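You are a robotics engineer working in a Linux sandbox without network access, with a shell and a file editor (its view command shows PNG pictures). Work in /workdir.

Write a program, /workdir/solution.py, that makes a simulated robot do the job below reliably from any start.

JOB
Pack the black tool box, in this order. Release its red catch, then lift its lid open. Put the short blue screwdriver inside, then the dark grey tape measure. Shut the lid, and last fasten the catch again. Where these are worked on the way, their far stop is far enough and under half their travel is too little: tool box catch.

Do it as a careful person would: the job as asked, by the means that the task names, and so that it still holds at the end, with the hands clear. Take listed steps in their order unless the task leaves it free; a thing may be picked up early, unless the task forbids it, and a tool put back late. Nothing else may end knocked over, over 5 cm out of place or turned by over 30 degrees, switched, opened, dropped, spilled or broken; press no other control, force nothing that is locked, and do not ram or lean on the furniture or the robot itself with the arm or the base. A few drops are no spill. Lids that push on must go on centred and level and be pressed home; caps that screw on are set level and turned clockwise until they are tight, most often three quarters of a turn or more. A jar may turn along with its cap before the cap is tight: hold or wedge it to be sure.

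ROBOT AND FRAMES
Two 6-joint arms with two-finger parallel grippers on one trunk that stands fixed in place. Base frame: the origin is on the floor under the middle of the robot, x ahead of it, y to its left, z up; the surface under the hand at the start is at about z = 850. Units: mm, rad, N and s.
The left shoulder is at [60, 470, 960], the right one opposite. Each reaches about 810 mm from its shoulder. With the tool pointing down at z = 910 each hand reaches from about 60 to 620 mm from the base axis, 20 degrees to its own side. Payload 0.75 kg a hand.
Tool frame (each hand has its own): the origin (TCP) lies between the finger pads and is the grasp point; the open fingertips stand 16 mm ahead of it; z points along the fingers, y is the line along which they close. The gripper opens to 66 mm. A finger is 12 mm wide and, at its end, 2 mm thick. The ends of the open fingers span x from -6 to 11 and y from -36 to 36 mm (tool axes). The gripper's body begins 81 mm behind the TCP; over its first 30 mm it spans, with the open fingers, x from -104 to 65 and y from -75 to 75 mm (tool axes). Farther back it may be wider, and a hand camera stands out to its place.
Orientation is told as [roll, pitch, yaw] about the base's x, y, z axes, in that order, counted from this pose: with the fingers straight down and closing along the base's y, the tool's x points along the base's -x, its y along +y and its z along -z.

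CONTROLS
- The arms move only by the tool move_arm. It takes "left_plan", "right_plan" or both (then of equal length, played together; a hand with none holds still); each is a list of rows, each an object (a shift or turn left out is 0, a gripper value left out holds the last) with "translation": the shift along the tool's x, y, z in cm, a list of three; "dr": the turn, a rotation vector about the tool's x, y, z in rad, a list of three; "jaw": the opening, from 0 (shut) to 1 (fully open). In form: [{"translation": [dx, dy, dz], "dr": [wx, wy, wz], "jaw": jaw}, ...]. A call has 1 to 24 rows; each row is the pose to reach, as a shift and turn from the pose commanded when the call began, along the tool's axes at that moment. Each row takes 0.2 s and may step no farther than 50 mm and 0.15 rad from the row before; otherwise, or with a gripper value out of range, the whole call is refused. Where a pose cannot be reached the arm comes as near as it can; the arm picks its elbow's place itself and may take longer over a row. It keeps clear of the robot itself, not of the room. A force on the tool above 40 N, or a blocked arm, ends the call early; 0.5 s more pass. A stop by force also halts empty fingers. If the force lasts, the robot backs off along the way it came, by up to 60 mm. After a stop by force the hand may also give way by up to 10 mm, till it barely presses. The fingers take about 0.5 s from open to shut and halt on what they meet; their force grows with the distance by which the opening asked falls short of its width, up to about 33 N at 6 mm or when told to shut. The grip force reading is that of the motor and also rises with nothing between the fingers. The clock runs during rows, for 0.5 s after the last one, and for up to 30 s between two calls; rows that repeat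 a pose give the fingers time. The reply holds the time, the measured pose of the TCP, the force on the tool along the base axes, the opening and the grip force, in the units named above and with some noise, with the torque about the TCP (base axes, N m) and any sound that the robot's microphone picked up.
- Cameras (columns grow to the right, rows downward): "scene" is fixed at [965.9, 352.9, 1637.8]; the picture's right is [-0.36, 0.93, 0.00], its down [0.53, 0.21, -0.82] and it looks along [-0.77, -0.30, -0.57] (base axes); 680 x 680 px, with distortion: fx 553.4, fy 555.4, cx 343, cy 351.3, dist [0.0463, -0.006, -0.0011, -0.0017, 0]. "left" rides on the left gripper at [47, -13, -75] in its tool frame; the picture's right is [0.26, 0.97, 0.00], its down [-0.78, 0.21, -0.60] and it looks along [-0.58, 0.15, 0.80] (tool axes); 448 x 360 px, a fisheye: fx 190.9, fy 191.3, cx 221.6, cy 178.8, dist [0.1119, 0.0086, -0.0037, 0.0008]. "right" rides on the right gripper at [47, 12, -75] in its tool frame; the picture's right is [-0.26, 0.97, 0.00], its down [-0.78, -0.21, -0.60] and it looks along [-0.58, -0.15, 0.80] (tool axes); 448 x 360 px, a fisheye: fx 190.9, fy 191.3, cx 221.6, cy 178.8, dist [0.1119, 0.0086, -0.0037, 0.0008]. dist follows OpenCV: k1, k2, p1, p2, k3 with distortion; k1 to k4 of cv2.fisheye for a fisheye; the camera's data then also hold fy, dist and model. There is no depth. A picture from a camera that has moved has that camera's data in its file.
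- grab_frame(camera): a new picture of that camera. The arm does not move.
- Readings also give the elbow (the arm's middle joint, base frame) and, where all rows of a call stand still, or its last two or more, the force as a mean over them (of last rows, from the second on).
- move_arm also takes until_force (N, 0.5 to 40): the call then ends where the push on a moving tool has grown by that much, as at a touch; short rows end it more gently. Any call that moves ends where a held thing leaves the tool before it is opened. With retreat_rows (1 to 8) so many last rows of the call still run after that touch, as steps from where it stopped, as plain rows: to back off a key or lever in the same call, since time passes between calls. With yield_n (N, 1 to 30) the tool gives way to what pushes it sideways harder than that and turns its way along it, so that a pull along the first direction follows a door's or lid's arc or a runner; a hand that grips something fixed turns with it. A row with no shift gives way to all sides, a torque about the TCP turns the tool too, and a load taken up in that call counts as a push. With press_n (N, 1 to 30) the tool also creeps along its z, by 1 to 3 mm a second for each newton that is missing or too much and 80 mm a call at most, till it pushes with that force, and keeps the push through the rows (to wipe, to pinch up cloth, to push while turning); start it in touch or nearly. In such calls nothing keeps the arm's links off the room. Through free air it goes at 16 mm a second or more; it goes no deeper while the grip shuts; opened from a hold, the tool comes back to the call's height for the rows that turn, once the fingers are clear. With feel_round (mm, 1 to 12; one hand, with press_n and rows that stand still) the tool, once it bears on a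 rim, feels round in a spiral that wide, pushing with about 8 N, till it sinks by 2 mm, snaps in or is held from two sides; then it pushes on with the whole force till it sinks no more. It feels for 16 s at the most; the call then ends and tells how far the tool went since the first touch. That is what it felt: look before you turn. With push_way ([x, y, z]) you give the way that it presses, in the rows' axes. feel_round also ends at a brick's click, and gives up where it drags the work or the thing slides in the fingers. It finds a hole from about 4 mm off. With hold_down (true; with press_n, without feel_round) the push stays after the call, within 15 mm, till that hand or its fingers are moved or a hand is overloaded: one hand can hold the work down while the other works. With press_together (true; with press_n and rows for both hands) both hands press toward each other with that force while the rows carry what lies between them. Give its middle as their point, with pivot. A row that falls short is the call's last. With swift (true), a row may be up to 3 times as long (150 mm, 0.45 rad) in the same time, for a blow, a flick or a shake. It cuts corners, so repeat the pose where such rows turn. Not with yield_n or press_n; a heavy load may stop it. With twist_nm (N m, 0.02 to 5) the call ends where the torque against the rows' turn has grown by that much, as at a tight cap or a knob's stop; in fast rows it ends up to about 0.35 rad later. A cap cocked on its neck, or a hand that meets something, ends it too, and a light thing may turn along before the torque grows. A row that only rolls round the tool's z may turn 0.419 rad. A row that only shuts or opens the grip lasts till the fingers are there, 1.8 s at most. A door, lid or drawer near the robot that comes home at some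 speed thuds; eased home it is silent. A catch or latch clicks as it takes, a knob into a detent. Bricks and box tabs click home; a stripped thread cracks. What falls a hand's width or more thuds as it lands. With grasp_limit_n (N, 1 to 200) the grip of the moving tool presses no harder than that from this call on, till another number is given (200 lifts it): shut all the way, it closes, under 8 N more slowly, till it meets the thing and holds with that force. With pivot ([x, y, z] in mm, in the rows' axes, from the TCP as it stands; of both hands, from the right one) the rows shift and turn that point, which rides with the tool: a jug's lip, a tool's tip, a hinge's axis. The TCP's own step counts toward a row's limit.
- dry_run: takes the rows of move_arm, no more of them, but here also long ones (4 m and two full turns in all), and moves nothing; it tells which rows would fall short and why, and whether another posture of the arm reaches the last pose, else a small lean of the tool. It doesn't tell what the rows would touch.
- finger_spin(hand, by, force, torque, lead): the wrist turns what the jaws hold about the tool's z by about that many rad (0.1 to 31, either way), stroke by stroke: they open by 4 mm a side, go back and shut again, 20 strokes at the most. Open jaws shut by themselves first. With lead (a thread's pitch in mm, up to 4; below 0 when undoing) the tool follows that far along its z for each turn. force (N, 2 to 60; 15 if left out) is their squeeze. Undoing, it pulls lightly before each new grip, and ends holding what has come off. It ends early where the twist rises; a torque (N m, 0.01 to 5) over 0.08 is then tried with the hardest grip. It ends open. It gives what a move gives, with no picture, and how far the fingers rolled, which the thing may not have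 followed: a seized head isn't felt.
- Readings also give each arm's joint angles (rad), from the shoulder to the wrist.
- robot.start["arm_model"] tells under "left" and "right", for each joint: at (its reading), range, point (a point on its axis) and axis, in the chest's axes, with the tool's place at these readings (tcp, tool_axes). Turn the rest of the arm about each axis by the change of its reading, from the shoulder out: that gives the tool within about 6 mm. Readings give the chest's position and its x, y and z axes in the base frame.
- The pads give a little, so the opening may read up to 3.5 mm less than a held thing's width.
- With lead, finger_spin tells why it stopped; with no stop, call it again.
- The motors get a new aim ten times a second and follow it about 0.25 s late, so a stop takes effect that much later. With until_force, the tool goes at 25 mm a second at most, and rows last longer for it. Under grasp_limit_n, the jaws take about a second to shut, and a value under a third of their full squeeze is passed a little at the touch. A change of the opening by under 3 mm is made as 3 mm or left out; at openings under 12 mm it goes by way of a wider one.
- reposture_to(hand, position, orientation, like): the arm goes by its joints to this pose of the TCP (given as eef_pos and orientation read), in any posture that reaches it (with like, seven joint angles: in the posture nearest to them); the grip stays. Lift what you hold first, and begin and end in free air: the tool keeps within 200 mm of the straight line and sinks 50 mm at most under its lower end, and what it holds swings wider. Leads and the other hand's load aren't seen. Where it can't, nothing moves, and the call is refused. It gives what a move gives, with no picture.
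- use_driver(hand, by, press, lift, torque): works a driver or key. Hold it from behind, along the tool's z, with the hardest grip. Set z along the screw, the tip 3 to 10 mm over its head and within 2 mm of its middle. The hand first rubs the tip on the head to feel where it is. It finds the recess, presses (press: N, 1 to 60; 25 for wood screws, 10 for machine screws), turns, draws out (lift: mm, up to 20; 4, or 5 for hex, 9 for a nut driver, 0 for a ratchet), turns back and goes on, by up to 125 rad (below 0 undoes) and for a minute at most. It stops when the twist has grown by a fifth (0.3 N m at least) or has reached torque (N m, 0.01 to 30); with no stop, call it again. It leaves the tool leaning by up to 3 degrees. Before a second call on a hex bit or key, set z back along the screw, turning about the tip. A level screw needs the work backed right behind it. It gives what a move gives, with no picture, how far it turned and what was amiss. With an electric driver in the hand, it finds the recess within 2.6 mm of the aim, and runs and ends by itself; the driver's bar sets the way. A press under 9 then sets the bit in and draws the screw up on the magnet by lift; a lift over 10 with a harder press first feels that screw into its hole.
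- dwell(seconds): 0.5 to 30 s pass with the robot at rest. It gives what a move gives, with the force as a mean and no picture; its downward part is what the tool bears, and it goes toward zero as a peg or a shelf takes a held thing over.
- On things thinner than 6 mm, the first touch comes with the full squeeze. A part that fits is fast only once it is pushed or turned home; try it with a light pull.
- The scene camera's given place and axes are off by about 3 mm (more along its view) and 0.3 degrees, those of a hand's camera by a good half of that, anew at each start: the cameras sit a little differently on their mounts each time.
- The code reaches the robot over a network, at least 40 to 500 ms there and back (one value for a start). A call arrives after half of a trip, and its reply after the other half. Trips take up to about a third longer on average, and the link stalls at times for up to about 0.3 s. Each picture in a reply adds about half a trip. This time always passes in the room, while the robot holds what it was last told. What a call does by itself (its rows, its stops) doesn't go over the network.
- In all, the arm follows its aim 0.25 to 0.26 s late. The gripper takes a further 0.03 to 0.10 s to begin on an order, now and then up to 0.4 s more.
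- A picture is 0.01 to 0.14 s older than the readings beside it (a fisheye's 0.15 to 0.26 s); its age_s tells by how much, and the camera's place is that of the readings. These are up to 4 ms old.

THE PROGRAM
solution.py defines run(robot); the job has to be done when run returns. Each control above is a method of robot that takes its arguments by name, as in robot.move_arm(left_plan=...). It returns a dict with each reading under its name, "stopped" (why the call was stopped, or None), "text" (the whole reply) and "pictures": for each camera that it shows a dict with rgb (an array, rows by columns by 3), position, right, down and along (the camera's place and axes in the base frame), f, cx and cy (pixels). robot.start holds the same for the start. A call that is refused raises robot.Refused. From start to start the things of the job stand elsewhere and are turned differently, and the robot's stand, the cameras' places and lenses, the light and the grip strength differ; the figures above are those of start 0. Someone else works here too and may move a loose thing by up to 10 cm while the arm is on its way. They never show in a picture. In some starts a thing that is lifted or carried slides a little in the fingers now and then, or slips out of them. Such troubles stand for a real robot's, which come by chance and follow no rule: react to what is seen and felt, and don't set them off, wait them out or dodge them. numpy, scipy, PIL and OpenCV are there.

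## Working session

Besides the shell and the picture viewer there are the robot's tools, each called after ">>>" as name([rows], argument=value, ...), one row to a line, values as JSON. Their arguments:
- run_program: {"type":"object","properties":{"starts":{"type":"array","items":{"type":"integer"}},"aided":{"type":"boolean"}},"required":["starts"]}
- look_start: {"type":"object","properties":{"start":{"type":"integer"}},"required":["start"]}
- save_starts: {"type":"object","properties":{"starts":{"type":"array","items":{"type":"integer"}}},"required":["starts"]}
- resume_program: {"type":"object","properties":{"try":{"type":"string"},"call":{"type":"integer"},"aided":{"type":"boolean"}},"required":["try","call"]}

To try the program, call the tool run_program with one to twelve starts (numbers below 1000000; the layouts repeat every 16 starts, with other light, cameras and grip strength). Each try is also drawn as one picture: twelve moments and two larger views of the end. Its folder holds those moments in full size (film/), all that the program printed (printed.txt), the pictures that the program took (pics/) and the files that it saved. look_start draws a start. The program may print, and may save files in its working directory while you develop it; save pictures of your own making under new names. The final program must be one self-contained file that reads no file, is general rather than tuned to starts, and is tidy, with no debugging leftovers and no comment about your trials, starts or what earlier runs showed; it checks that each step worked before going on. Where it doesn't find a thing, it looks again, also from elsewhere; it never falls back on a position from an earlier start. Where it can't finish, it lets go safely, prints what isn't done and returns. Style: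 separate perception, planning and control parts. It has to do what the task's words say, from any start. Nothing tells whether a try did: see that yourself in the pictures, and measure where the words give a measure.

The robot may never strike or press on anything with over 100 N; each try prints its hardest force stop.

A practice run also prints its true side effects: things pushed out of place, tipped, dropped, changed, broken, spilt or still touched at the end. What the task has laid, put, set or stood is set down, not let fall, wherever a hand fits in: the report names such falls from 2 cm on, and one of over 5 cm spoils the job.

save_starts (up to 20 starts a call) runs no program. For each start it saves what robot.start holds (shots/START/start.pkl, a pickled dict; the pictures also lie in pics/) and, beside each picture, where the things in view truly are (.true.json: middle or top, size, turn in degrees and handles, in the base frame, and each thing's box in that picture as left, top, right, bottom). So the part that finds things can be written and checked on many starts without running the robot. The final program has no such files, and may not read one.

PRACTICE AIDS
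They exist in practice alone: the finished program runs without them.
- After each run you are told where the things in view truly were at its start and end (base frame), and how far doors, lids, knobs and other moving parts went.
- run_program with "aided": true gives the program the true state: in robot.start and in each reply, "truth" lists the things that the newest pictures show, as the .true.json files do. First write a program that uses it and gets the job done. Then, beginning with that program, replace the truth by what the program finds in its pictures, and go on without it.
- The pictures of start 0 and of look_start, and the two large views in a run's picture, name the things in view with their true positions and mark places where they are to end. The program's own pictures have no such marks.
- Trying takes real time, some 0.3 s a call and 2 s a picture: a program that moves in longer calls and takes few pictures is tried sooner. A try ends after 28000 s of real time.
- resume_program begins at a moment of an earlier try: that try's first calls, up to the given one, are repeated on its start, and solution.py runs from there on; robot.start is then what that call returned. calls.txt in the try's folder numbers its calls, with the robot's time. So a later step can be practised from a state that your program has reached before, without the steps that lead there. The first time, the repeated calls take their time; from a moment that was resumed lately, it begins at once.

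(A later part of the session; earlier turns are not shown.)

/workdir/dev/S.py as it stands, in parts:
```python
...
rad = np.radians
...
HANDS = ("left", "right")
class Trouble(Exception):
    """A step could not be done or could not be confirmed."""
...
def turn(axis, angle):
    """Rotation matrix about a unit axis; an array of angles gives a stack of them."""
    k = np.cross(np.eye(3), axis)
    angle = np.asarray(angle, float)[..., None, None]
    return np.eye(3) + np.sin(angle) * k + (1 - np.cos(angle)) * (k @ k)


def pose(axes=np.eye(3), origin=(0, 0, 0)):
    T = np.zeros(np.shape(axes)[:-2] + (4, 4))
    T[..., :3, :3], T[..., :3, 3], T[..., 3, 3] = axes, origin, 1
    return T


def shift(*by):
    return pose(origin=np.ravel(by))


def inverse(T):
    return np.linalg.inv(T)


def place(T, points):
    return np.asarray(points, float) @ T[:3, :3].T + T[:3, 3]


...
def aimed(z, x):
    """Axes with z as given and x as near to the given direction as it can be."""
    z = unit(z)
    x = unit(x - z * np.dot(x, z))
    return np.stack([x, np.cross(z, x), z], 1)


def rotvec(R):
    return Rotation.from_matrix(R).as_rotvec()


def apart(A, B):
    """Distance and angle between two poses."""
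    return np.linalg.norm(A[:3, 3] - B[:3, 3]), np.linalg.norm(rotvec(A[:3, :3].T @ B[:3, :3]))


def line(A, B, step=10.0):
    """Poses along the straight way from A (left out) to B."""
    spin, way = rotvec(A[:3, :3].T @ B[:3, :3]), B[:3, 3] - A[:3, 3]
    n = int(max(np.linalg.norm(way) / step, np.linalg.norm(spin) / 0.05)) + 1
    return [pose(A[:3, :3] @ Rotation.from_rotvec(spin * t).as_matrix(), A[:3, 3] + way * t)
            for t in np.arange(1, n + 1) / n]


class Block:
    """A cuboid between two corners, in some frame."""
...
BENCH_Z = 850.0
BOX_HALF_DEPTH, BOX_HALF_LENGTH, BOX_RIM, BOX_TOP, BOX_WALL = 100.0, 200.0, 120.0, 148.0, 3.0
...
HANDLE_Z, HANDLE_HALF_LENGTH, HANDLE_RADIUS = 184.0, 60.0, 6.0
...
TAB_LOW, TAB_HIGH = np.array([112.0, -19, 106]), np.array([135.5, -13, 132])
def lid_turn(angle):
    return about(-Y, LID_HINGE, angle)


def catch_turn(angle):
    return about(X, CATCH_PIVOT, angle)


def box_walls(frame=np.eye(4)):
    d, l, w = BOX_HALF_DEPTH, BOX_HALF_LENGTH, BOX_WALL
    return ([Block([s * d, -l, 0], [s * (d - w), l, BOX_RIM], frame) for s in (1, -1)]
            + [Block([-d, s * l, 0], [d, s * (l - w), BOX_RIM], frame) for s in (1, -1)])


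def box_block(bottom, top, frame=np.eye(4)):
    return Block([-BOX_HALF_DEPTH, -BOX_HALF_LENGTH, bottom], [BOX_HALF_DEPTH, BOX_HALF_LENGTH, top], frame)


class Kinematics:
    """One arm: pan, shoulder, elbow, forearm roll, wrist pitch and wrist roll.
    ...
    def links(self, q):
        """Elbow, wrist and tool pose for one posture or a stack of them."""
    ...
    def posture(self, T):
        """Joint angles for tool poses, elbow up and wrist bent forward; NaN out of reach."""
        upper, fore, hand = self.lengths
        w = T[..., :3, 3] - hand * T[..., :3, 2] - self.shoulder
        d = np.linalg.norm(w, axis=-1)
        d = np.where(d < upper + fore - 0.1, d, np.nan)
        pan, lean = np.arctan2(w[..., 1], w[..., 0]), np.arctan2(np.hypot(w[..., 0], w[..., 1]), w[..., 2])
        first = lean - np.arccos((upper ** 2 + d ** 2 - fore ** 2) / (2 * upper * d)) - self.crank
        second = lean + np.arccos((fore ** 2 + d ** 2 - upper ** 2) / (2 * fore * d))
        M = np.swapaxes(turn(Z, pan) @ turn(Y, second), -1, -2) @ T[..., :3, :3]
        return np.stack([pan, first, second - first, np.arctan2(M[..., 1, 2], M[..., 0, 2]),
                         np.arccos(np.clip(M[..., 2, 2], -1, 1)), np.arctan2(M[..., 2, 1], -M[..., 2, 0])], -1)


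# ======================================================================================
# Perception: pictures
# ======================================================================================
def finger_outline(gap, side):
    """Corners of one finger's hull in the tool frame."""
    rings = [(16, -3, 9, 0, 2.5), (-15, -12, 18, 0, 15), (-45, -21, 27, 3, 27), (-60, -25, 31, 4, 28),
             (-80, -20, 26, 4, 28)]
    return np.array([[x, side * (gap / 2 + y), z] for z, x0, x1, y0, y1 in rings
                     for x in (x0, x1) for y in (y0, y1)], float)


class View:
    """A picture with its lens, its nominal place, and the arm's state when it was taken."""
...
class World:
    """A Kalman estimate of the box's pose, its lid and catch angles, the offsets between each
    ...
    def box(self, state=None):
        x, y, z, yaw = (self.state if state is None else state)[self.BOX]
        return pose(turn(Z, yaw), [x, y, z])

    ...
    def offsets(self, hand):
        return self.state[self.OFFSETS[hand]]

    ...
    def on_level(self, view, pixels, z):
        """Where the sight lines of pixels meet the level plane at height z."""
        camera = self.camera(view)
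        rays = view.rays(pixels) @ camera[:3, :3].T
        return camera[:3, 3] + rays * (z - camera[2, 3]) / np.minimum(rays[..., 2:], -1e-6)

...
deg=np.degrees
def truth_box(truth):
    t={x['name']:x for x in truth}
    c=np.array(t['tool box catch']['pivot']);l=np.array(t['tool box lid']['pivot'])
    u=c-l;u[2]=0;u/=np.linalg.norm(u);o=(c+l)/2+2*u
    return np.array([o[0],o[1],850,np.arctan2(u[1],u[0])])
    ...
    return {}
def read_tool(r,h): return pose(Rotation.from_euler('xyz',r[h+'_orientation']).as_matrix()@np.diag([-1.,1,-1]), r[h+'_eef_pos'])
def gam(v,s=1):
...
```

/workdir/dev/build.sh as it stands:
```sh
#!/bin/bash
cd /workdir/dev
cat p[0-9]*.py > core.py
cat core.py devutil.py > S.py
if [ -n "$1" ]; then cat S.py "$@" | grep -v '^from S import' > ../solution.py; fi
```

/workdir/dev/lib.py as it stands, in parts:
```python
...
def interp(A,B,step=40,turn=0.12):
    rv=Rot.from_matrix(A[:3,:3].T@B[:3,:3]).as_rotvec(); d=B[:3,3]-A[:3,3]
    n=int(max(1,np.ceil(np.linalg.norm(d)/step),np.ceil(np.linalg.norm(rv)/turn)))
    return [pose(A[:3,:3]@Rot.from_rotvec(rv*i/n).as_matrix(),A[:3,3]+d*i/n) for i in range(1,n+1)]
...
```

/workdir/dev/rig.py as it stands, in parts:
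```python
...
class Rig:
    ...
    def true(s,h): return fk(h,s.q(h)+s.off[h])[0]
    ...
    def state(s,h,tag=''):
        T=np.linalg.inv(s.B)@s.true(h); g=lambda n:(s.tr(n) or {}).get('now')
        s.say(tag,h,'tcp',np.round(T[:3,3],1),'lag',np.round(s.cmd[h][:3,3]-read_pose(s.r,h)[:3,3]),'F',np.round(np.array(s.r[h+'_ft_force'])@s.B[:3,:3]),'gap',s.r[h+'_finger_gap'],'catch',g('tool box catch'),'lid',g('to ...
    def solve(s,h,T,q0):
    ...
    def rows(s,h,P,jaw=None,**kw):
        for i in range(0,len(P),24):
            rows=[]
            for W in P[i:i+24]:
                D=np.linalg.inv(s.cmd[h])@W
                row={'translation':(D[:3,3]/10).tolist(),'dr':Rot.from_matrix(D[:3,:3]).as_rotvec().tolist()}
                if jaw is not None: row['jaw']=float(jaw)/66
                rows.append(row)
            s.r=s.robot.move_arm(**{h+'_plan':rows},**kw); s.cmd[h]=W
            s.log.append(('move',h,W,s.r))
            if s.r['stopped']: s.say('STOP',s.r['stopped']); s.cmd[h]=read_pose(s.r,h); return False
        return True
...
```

```bash
cd /workdir/dev; cat > p3a_planning.py <<'EOF'
# ======================================================================================
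# Planning: what the arms can reach, and ways between postures
# ======================================================================================

FULL_GAP = 66.0
MAST = Block([-150, -45, BENCH_Z], [-50, 45, 1700])
BENCH = Block([-500, -1500, 0], [1500, 1500, BENCH_Z])


def hand_blocks(hand, frame=np.eye(4)):
    """The gripper's body in the tool frame: rail, motor, bracket, fisheye and wrist."""
    y = -12 if hand == "left" else 12
    return [Block(low, high, frame) for low, high in (
        ([-35, -76, -107], [30, 76, -80]), ([-60, -22, -142], [20, 22, -107]), ([-112, -24, -146], [-58, 24, -100]),
        ([30, y - 11, -98], [65, y + 11, -74]), ([-42, -42, -215], [42, 42, -142]))]


def surface_points(block, spacing=18):
    grid = np.stack(np.meshgrid(*[np.linspace(-h, h, int(2 * h / spacing) + 2) for h in block.half]), -1).reshape(-1, 3)
    return place(block.frame, grid[np.isclose(np.abs(grid), block.half).any(1)])


BODY_POINTS = {hand: np.vstack([surface_points(block) for block in hand_blocks(hand)]) for hand in HANDS}


def finger_points(gap):
    rings = np.concatenate([finger_outline(gap, side).reshape(-1, 4, 3) for side in (1, -1)], 1)
    return np.concatenate([np.linspace(a, b, 4) for a, b in zip(rings, rings[1:])]).reshape(-1, 3)


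def arm_blocks(kinematics, q):
    """An arm at rest, as an obstacle for the other."""
    elbow, wrist, tool = kinematics.links(q)
    blocks = hand_blocks(kinematics.hand, tool) + [Block([-25, -60, -80], [30, 60, 16], tool)]
    for a, b in ((kinematics.shoulder, elbow), (elbow, wrist)):
        frame = pose(aimed(b - a, np.cross(b - a, Z) + 1e-6 * X), a)
        blocks.append(Block([-55, -45, -40], [55, 45, np.linalg.norm(b - a) + 20], frame))
    return blocks


def box_obstacles(box, lid):
    """The box's walls and floor, and its lid with the handle."""
    top = box @ lid_turn(lid)
    r, end = HANDLE_RADIUS, HANDLE_HALF_LENGTH + HANDLE_RADIUS
    return box_walls(box) + [box_block(0, BOX_WALL, box), box_block(BOX_RIM, BOX_TOP, top),
                             Block([-r, -end, BOX_TOP], [r, end, HANDLE_Z + r], top)]


def catch_obstacle(box):
    return Block([BOX_HALF_DEPTH, -60, 75], [TAB_HIGH[0], 16, BOX_TOP], box)


class Planner:
    """Tests postures of one arm and finds clear ways between them. Postures are true joint angles."""

    def __init__(self, kinematics, world):
        self.kinematics, self.world, self.hand = kinematics, world, kinematics.hand

    def ease(self, q):
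        """The least angle left to a joint's stop, a straight elbow or a straight wrist; below 0 is out of reach."""
        read = np.atleast_2d(q) - self.world.offsets(self.hand)
        low = np.maximum(self.kinematics.low + rad(4), rad([-150, -90, 32, -160, 16, -180]))
        high = np.minimum(self.kinematics.high - rad(4), rad([150, 90, 160, 160, 180, 180]))
        if np.isnan(read).any() or np.abs(np.diff(read, axis=0)).max(initial=0) > np.pi:
            return -np.pi
        return min((read - low).min(), (high - read).min())

    def clearance(self, q, obstacles, gap=FULL_GAP, load=()):
        """The room left round the arm in each posture. gap None leaves the fingers out;
        load holds points of a carried thing, in the tool frame."""
        elbow, wrist, tool = self.kinematics.links(np.atleast_2d(q))
        own = np.vstack([BODY_POINTS[self.hand], np.reshape(load, (-1, 3))] + ([] if gap is None else [finger_points(gap)]))
        t = np.linspace(0, 1, 11)[:, None]
        shoulder = self.kinematics.shoulder
        points = np.concatenate([own @ np.swapaxes(tool[:, :3, :3], 1, 2) + tool[:, None, :3, 3],
                                 shoulder + t[4:] * (elbow - shoulder)[:, None],
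                                 elbow[:, None] + t * (wrist - elbow)[:, None]], 1)
        radius = np.r_[np.zeros(len(own)), 35, 35, 35, 40, 55, 60, 60, 60, 60, 60, 50, 40, 35, 35, 40, 45, 45, 45]
        return np.min([(block.distance(points) - radius).min(1) for block in obstacles], 0)

    def way(self, start, goal, obstacles, gap=FULL_GAP, load=(), room=30.0):
        """Postures from start to goal that keep the given room, or as much as the two ends have."""
        ends = self.clearance([start, goal], obstacles, gap, load)
        tips = self.kinematics.tool([start, goal])[:, :3, 3]

        def clear(a, b):
            q = np.linspace(a, b, int(np.abs((b - a) * [600, 600, 400, 250, 250, 150]).max() / 20) + 2)
            from_ends = np.linalg.norm(self.kinematics.tool(q)[:, None, :3, 3] - tips, axis=2)
            need = np.minimum(room, (ends - 2 + 0.15 * from_ends).min(1))
            return all((self.clearance(q[k::4], obstacles, gap, load) >= need[k::4]).all() for k in range(min(4, len(q))))

        if clear(start, goal):
            return [goal]
        rng = np.random.default_rng(0)
        trees, reach = ([[start]], [[goal]]), rad([18, 14, 16, 18, 18, 18])
        for attempt in range(1500):
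            mine, other = trees[attempt % 2], trees[1 - attempt % 2]
            branch = mine[rng.integers(len(mine)) if rng.random() < 0.6 else 0]
            via = branch[-1] + rng.normal(size=6) * reach + rad([0, -6, -6, 0, 4, 0])
            via += rng.uniform(0, 0.4) * (other[0][0] - via)
            if self.ease(via) < 0 or self.clearance(via, obstacles, gap, load)[0] < room or not clear(branch[-1], via):
                continue
            mine.append(branch + [via])
            for link in sorted(other, key=lambda b: np.abs(b[-1] - via).sum())[:2]:
                if clear(via, link[-1]):
                    chain = mine[-1] + link[::-1]
                    return self._shortened(chain[::-1] if attempt % 2 else chain, clear)[1:]
        raise Trouble(f"no clear way for the {self.hand} arm")

    @staticmethod
    def _shortened(chain, clear):
        for k in range(len(chain) - 2, 0, -1):
            if clear(chain[k - 1], chain[k + 1]):
                del chain[k]
        return chain


EOF
cat > p4_control.py <<'EOF'
# ======================================================================================
# Control
# ======================================================================================

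class Arm:
    """Moves one arm along true postures, making up for its joint offsets, sag and friction."""

    ROWS, ROW_MM, ROW_RAD = 24, 46.0, 0.138

    def __init__(self, link, kinematics, world):
        self.link, self.kinematics, self.world, self.hand = link, kinematics, world, kinematics.hand
        self.command = self.read_tool
        self.heading = np.zeros(6)

    @property
    def read_tool(self):
        reply = self.link.reply
        axes = Rotation.from_euler("xyz", reply[self.hand + "_orientation"]).as_matrix() @ turn(Y, np.pi)
        return pose(axes, reply[self.hand + "_eef_pos"])

    @property
    def read_q(self):
        return self.kinematics.read(self.link.reply)

    @property
    def q(self):
        return self.read_q + self.world.offsets(self.hand)

    @property
    def tool(self):
        return self.kinematics.tool(self.q)

    @property
    def gap(self):
        return self.link.reply[self.hand + "_finger_gap"]

    def view(self):
        return View(self.hand, self.link.picture(self.hand), self.kinematics.tool(self.read_q), self.read_q, self.gap)

    def _lead(self, q):
        """How far the command has to lead the joints at this posture, going the way they head."""
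        wrist = self.kinematics.links(q)[1] - self.kinematics.shoulder
        lever = np.hypot(wrist[0], wrist[1]) / 500
        sag = np.array([0, 0.35 - 1.75 * lever, -0.25, 0, -0.25, 0])
        friction = np.array([0.15, 0.15 + 0.85 * lever, 0.35, 0.15, 0.2, 0.15])
        return rad(sag + friction * self.heading)

    def _head(self, step):
        self.heading = np.clip(self.heading + step / rad(0.3), -1, 1)

    def _paced(self, postures, speed):
        """The way through the postures, one posture a row, easing in and out."""
        q = np.vstack([np.linspace(a, b, 12)[:-1] for a, b in zip(postures, postures[1:])] + [postures[-1]])
        tools = self.kinematics.tool(q)
        mm = np.linalg.norm(np.diff(tools[:, :3, 3], axis=0), axis=1)
        angle = np.linalg.norm(rotvec(np.swapaxes(tools[:-1, :3, :3], 1, 2) @ tools[1:, :3, :3]), axis=1)
        done = np.r_[0, np.cumsum(np.max([mm, 300 * angle, 200 * np.abs(np.diff(q, axis=0)).max(1)], 0) + 1e-9)]
        pace = np.ones(int(done[-1] / speed) + 2)
        pace[[0, -1]] = 0.5
        at = np.cumsum(pace) / pace.sum() * done[-1]
        return np.transpose([np.interp(at, done, column) for column in q.T])

    def follow(self, postures, speed=36.0, gap=None, **options):
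        """Goes through the postures at speed mm a row. False if the arm was stopped on the way."""
        before, aims = self.read_q, []
        for q in self._paced(np.vstack([self.q, *postures]), speed) - self.world.offsets(self.hand):
            self._head(q - before)
            aims.append(self.kinematics.tool(q + self._lead(q)))
            before = q
        return self._play(aims + aims[-1:], gap, options)

    def settle(self, target, within=2.0, tries=4):
        """Trims the command until the tool rests at the target pose; gives the distance left."""
        goal = self.kinematics.posture(target)
        for _ in range(tries):
            distance, angle = apart(self.tool, target)
            if distance < within and angle < rad(1.5):
                break
            step, before = np.clip(goal - self.q, -0.04, 0.04), self._lead(self.read_q)
            self._head(np.where(np.abs(step) > rad(0.15), 2 * step, 0))
            q = self.kinematics.posture(self.command) + step + 0.8 * (self._lead(self.read_q) - before)
            if np.isnan(q).any() or not self._play([self.kinematics.tool(q)] * 2, None, {}):
                break
        return apart(self.tool, target)[0]

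    def set_gap(self, gap, rows=3, **options):
        self._play([self.command] * rows, gap, options)

    def _play(self, aims, gap, options):
        poses = [self.command]
        for aim in aims:
            distance, angle = apart(poses[-1], aim)
            poses += line(poses[-1], aim, 25) if distance > self.ROW_MM or angle > self.ROW_RAD else [aim]
        for part in np.array_split(poses[1:], -(-(len(poses) - 1) // self.ROWS)):
            jaw = {} if gap is None else {"jaw": float(np.clip(gap / FULL_GAP, 0, 1))}
            rows = [{"translation": (step[:3, 3] / 10).tolist(), "dr": rotvec(step[:3, :3]).tolist(), **jaw}
                    for step in inverse(self.command) @ part]
            reply = self.link.call("move_arm", **{self.hand + "_plan": rows}, **options)
            self.command = part[-1]
            if reply["stopped"] or "out of reach" in reply["text"]:
                self.command = self.read_tool
                return False
        return True


class Link:
    """The line to the robot; keeps the newest readings."""

    def __init__(self, robot):
        self.robot, self.reply = robot, robot.start

    def call(self, name, **arguments):
        self.reply = getattr(self.robot, name)(**arguments)
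        return self.reply

    def picture(self, camera):
        return self.robot.grab_frame(camera=camera)["pictures"][camera]


EOF
./build.sh; cat > t.py <<'EOF'
from S import *
for s in (0,4,9,11):
    st=pickle.load(open(f'../shots/{s}/start.pkl','rb'));K={h:Kinematics(h,st) for h in HANDS}; w=World(K); v=View('scene',st['pictures']['scene'])
    print(w.on_level(v,np.array({0:(380,343),4:(101,524),9:(1337-680,446),11:(0,0)}[s],float),835))
def catch_pose(B,phi,beta,flip,a):
    R=turn(X,rad(phi))@aimed([-np.sin(rad(beta)),0,-np.cos(rad(beta))],flip*X)
    return B@pose(R,place(catch_turn(rad(a)),[127,-16,121]))
for s in range(16):
    st=pickle.load(open(f'../shots/{s}/start.pkl','rb')); tb=truth_box(json.load(open(f'../shots/{s}/pics/000_scene.true.json'))['things'])
    K={h:Kinematics(h,st) for h in HANDS}; w=World(K); w.state[:4]=tb; B=w.box(); obs=box_obstacles(B,0)+[MAST,BENCH]
    out=[]
    for h in HANDS:
        P=Planner(K[h],w)
        for phi in (25,35,45):
            for beta in (15,25,35,50):
                for flip in (1,-1):
                    T=np.array([catch_pose(B,phi,beta,flip,a)@shift(0,0,-b) for a,b in ((0,50),(0,0),(35,0),(70,0),(70,50))]); q=K[h].posture(T); e=P.ease(q)
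                    if e>0:
                        c=P.clearance(q,obs,30).min()
                        if c>8 and phi==35: out.append(f'{h[0]}b{beta}f{flip}:{deg(e):.0f}/{c:.0f}')
    print(s,' '.join(out))
EOF
python3 t.py
```

```text
[-189.16769215    6.97702338  835.        ]
[-209.38470915   11.05312365  835.        ]
[-206.3437817    -3.11357487  835.        ]
[1174.41694369  158.99874263  835.        ]
0 
1 lb15f1:11/14 lb25f1:17/18 lb35f1:27/15 lb35f-1:27/10 lb50f1:17/10 lb50f-1:40/9 rb25f1:2/18 rb25f-1:2/12 rb35f1:10/15 rb35f-1:10/10 rb50f1:18/10 rb50f-1:18/9
2 lb15f1:11/14 lb25f1:2/18 lb35f1:1/15 lb35f-1:1/10 lb50f1:15/13 lb50f-1:17/9
3 lb15f1:4/14 lb25f1:2/18 lb35f1:10/15 lb35f-1:10/10 lb50f1:9/13 lb50f-1:28/9
4 lb15f1:9/14 lb25f1:15/18 lb35f1:25/15 lb35f-1:25/10 rb35f1:1/15 rb35f-1:1/10
5 lb15f1:8/14 lb25f1:9/18 lb35f1:17/15 lb35f-1:17/10 lb50f1:16/13 lb50f-1:33/9 rb35f1:3/15 rb35f-1:3/10 rb50f1:14/13 rb50f-1:14/9
6 lb15f1:8/14 lb25f1:6/18 lb35f1:12/15 lb35f-1:12/10 lb50f1:17/13 lb50f-1:27/9 rb50f1:16/13 rb50f-1:16/9
7 lb15f1:25/14 lb25f1:28/18 lb35f1:24/15 lb35f-1:24/10 lb50f1:13/13 lb50f-1:13/9 rb15f1:16/14 rb25f1:22/18 rb25f-1:22/12 rb35f1:28/15 rb35f-1:28/10 rb50f1:34/13 rb50f-1:34/9
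8 lb15f1:4/14 lb25f1:0/18 lb35f1:8/15 lb35f-1:8/10 lb50f1:8/13 lb50f-1:26/9
9 lb15f1:7/14 lb35f1:2/15 lb35f-1:2/10 lb50f1:9/13 lb50f-1:19/9
10 lb15f1:3/14 lb25f1:9/18 lb35f1:18/15 lb35f-1:21/10 lb50f1:4/13 lb50f-1:32/9
11 lb15f1:13/14 lb25f1:7/18 lb35f1:8/15 lb35f-1:8/10 lb50f1:22/13 lb50f-1:22/9 rb50f1:18/13 rb50f-1:18/9
12 rb15f1:3/14
13 rb15f1:4/14 rb25f1:5/18 rb25f-1:19/12
14 lb15f1:6/14 lb25f1:5/18 lb35f1:12/15 lb35f-1:12/10 lb50f1:13/13 lb50f-1:29/9 rb50f1:2/13 rb50f-1:2/9
15 lb15f1:2/14 lb25f1:4/18 lb35f1:15/15 lb35f-1:15/10 lb50f1:5/13 lb50f-1:31/9
```

```bash
cd /workdir/dev; ls -la; cat build.sh; cat p1_geometry.py
```

```text
total 192
drwxr-xr-x 2 agent agent  4096 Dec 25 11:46 .
drwxr-xr-x 8 agent agent  4096 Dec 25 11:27 ..
-rw-r--r-- 1 agent agent 37737 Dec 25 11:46 S.py
-rwxr-xr-x 1 agent agent   166 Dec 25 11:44 build.sh
-rw-r--r-- 1 agent agent 36346 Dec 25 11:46 core.py
-rw-r--r-- 1 agent agent  1391 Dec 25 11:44 devutil.py
-rw-r--r-- 1 agent agent   951 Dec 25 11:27 e1.py
-rw-r--r-- 1 agent agent  1507 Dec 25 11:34 e2.py
-rw-r--r-- 1 agent agent   838 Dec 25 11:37 e3.py
-rw-r--r-- 1 agent agent   594 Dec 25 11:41 e4.py
-rw-r--r-- 1 agent agent  4491 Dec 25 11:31 fit.py
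-rw-r--r-- 1 agent agent  4154 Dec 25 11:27 lib.py
-rwxr-xr-x 1 agent agent    99 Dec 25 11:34 mk.sh
-rw-r--r-- 1 agent agent  7064 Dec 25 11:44 p1_geometry.py
-rw-r--r-- 1 agent agent  4338 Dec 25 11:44 p2a_camera.py
-rw-r--r-- 1 agent agent 13649 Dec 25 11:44 p2b_world.py
-rw-r--r-- 1 agent agent  6044 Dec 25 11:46 p3a_planning.py
-rw-r--r-- 1 agent agent  5251 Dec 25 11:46 p4_control.py
-rw-r--r-- 1 agent agent  4571 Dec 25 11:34 rig.py
-rw-r--r-- 1 agent agent  1269 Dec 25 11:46 t.py
-rw-r--r-- 1 agent agent  1335 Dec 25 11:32 t2.py
#!/bin/bash
cd /workdir/dev
cat p[0-9]*.py > core.py
cat core.py devutil.py > S.py
if [ -n "$1" ]; then cat S.py "$@" | grep -v '^from S import' > ../solution.py; fi
"""Pack the tool box: release the catch, open the lid, stow the screwdriver and the
tape measure, shut the lid and fasten the catch.

Parts: geometry, perception, planning, control, and the job that ties them together.
Lengths are in mm, angles in rad, and a pose is a 4 x 4 matrix.
"""
from collections import namedtuple

import cv2
import numpy as np
from scipy import ndimage
from scipy.spatial.transform import Rotation

rad = np.radians
X, Y, Z = np.eye(3)
HANDS = ("left", "right")


class Trouble(Exception):
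    """A step could not be done or could not be confirmed."""


# ======================================================================================
# Geometry
# ======================================================================================

def unit(v):
    return np.asarray(v, float) / np.linalg.norm(v, axis=-1, keepdims=True)


def turn(axis, angle):
    """Rotation matrix about a unit axis; an array of angles gives a stack of them."""
    k = np.cross(np.eye(3), axis)
    angle = np.asarray(angle, float)[..., None, None]
    return np.eye(3) + np.sin(angle) * k + (1 - np.cos(angle)) * (k @ k)


def pose(axes=np.eye(3), origin=(0, 0, 0)):
    T = np.zeros(np.shape(axes)[:-2] + (4, 4))
    T[..., :3, :3], T[..., :3, 3], T[..., 3, 3] = axes, origin, 1
    return T


def shift(*by):
    return pose(origin=np.ravel(by))


def inverse(T):
    return np.linalg.inv(T)


def place(T, points):
    return np.asarray(points, float) @ T[:3, :3].T + T[:3, 3]


def about(axis, point, angle):
    R = turn(axis, angle)
    return pose(R, point - R @ point)


def aimed(z, x):
    """Axes with z as given and x as near to the given direction as it can be."""
    z = unit(z)
    x = unit(x - z * np.dot(x, z))
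    return np.stack([x, np.cross(z, x), z], 1)


def rotvec(R):
    return Rotation.from_matrix(R).as_rotvec()


def apart(A, B):
    """Distance and angle between two poses."""
    return np.linalg.norm(A[:3, 3] - B[:3, 3]), np.linalg.norm(rotvec(A[:3, :3].T @ B[:3, :3]))


def line(A, B, step=10.0):
    """Poses along the straight way from A (left out) to B."""
    spin, way = rotvec(A[:3, :3].T @ B[:3, :3]), B[:3, 3] - A[:3, 3]
    n = int(max(np.linalg.norm(way) / step, np.linalg.norm(spin) / 0.05)) + 1
    return [pose(A[:3, :3] @ Rotation.from_rotvec(spin * t).as_matrix(), A[:3, 3] + way * t)
            for t in np.arange(1, n + 1) / n]


class Block:
    """A cuboid between two corners, in some frame."""

    def __init__(self, low, high, frame=np.eye(4)):
        low, high = np.minimum(low, high), np.maximum(low, high)
        self.frame, self.half = frame @ shift((low + high) / 2), (high - low) / 2

    def local(self, points):
        return (points - self.frame[:3, 3]) @ self.frame[:3, :3]

    def corners(self):
        return place(self.frame, (np.indices((2, 2, 2)).reshape(3, -1).T * 2 - 1) * self.half)

    def distance(self, points):
        d = np.abs(self.local(points)) - self.half
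        return np.linalg.norm(np.maximum(d, 0), axis=-1) + np.minimum(d.max(-1), 0)

    def hides(self, eye, points):
        """Whether the sight line from the eye to each point passes through the block."""
        start = self.local(eye)
        way = self.local(points) - start + 1e-9
        a, b = (-(self.half - 0.3) - start) / way, (self.half - 0.3 - start) / way
        enter, leave = np.minimum(a, b).max(-1), np.maximum(a, b).min(-1)
        return (enter < leave) & (enter < 1) & (leave > 0)


# The tool box, in its own frame: origin under its middle, x out through the front, z up.
BENCH_Z = 850.0
BOX_HALF_DEPTH, BOX_HALF_LENGTH, BOX_RIM, BOX_TOP, BOX_WALL = 100.0, 200.0, 120.0, 148.0, 3.0
LID_HINGE, LID_STOP = np.array([-104.0, 0, 119]), rad(105)
HANDLE_Z, HANDLE_HALF_LENGTH, HANDLE_RADIUS = 184.0, 60.0, 6.0
CATCH_PIVOT, CATCH_STOP = np.array([100.0, 0, 89]), rad(70)
TAB_LOW, TAB_HIGH = np.array([112.0, -19, 106]), np.array([135.5, -13, 132])


def lid_turn(angle):
    return about(-Y, LID_HINGE, angle)


def catch_turn(angle):
    return about(X, CATCH_PIVOT, angle)


def box_walls(frame=np.eye(4)):
    d, l, w = BOX_HALF_DEPTH, BOX_HALF_LENGTH, BOX_WALL
    return ([Block([s * d, -l, 0], [s * (d - w), l, BOX_RIM], frame) for s in (1, -1)]
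            + [Block([-d, s * l, 0], [d, s * (l - w), BOX_RIM], frame) for s in (1, -1)])


def box_block(bottom, top, frame=np.eye(4)):
    return Block([-BOX_HALF_DEPTH, -BOX_HALF_LENGTH, bottom], [BOX_HALF_DEPTH, BOX_HALF_LENGTH, top], frame)


class Kinematics:
    """One arm: pan, shoulder, elbow, forearm roll, wrist pitch and wrist roll.

    Pan and both rolls count counter-clockwise for either arm.
    """

    MOVING = [0, 1, 3, 4, 5, 6]

    def __init__(self, hand, start):
        model = start["arm_model"][hand]
        chest = pose(np.transpose(start["chest axes"]), start["chest position"])
        point, axis = np.array(model["point"]), np.array(model["axis"])
        self.hand = hand
        self.shoulder = place(chest, point[1])
        upper, fore = point[3] - point[1], point[5] - point[3]
        self.lengths = np.linalg.norm([upper, fore, model["tcp"] - point[5]], axis=1)
        self.signs = np.sign([axis[0, 2], 1, 1, axis[4] @ fore, 1, axis[6] @ np.array(model["tool_axes"])[2]])
        self.crank = np.arctan2(upper @ np.cross(axis[1], Z), upper[2]) - model["at"][1]
        limits = np.sort(np.array(model["range"])[self.MOVING] * self.signs[:, None], 1)
        self.low, self.high = limits.T

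    def read(self, reply):
        return np.array(reply[self.hand + "_joint angles"])[self.MOVING] * self.signs

    def links(self, q):
        """Elbow, wrist and tool pose for one posture or a stack of them."""
        q = np.asarray(q)
        pan = turn(Z, q[..., 0])
        elbow = self.shoulder + (pan @ turn(Y, q[..., 1] + self.crank))[..., 2] * self.lengths[0]
        fore = pan @ turn(Y, q[..., 1] + q[..., 2])
        wrist = elbow + fore[..., 2] * self.lengths[1]
        axes = fore @ turn(Z, q[..., 3]) @ turn(Y, q[..., 4]) @ turn(Z, q[..., 5])
        return elbow, wrist, pose(axes, wrist + axes[..., 2] * self.lengths[2])

    def tool(self, q):
        return self.links(q)[2]

    def posture(self, T):
        """Joint angles for tool poses, elbow up and wrist bent forward; NaN out of reach."""
        upper, fore, hand = self.lengths
        w = T[..., :3, 3] - hand * T[..., :3, 2] - self.shoulder
        d = np.linalg.norm(w, axis=-1)
        d = np.where(d < upper + fore - 0.1, d, np.nan)
        pan, lean = np.arctan2(w[..., 1], w[..., 0]), np.arctan2(np.hypot(w[..., 0], w[..., 1]), w[..., 2])
        first = lean - np.arccos((upper ** 2 + d ** 2 - fore ** 2) / (2 * upper * d)) - self.crank
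        second = lean + np.arccos((fore ** 2 + d ** 2 - upper ** 2) / (2 * fore * d))
        M = np.swapaxes(turn(Z, pan) @ turn(Y, second), -1, -2) @ T[..., :3, :3]
        return np.stack([pan, first, second - first, np.arctan2(M[..., 1, 2], M[..., 0, 2]),
                         np.arccos(np.clip(M[..., 2, 2], -1, 1)), np.arctan2(M[..., 2, 1], -M[..., 2, 0])], -1)
```

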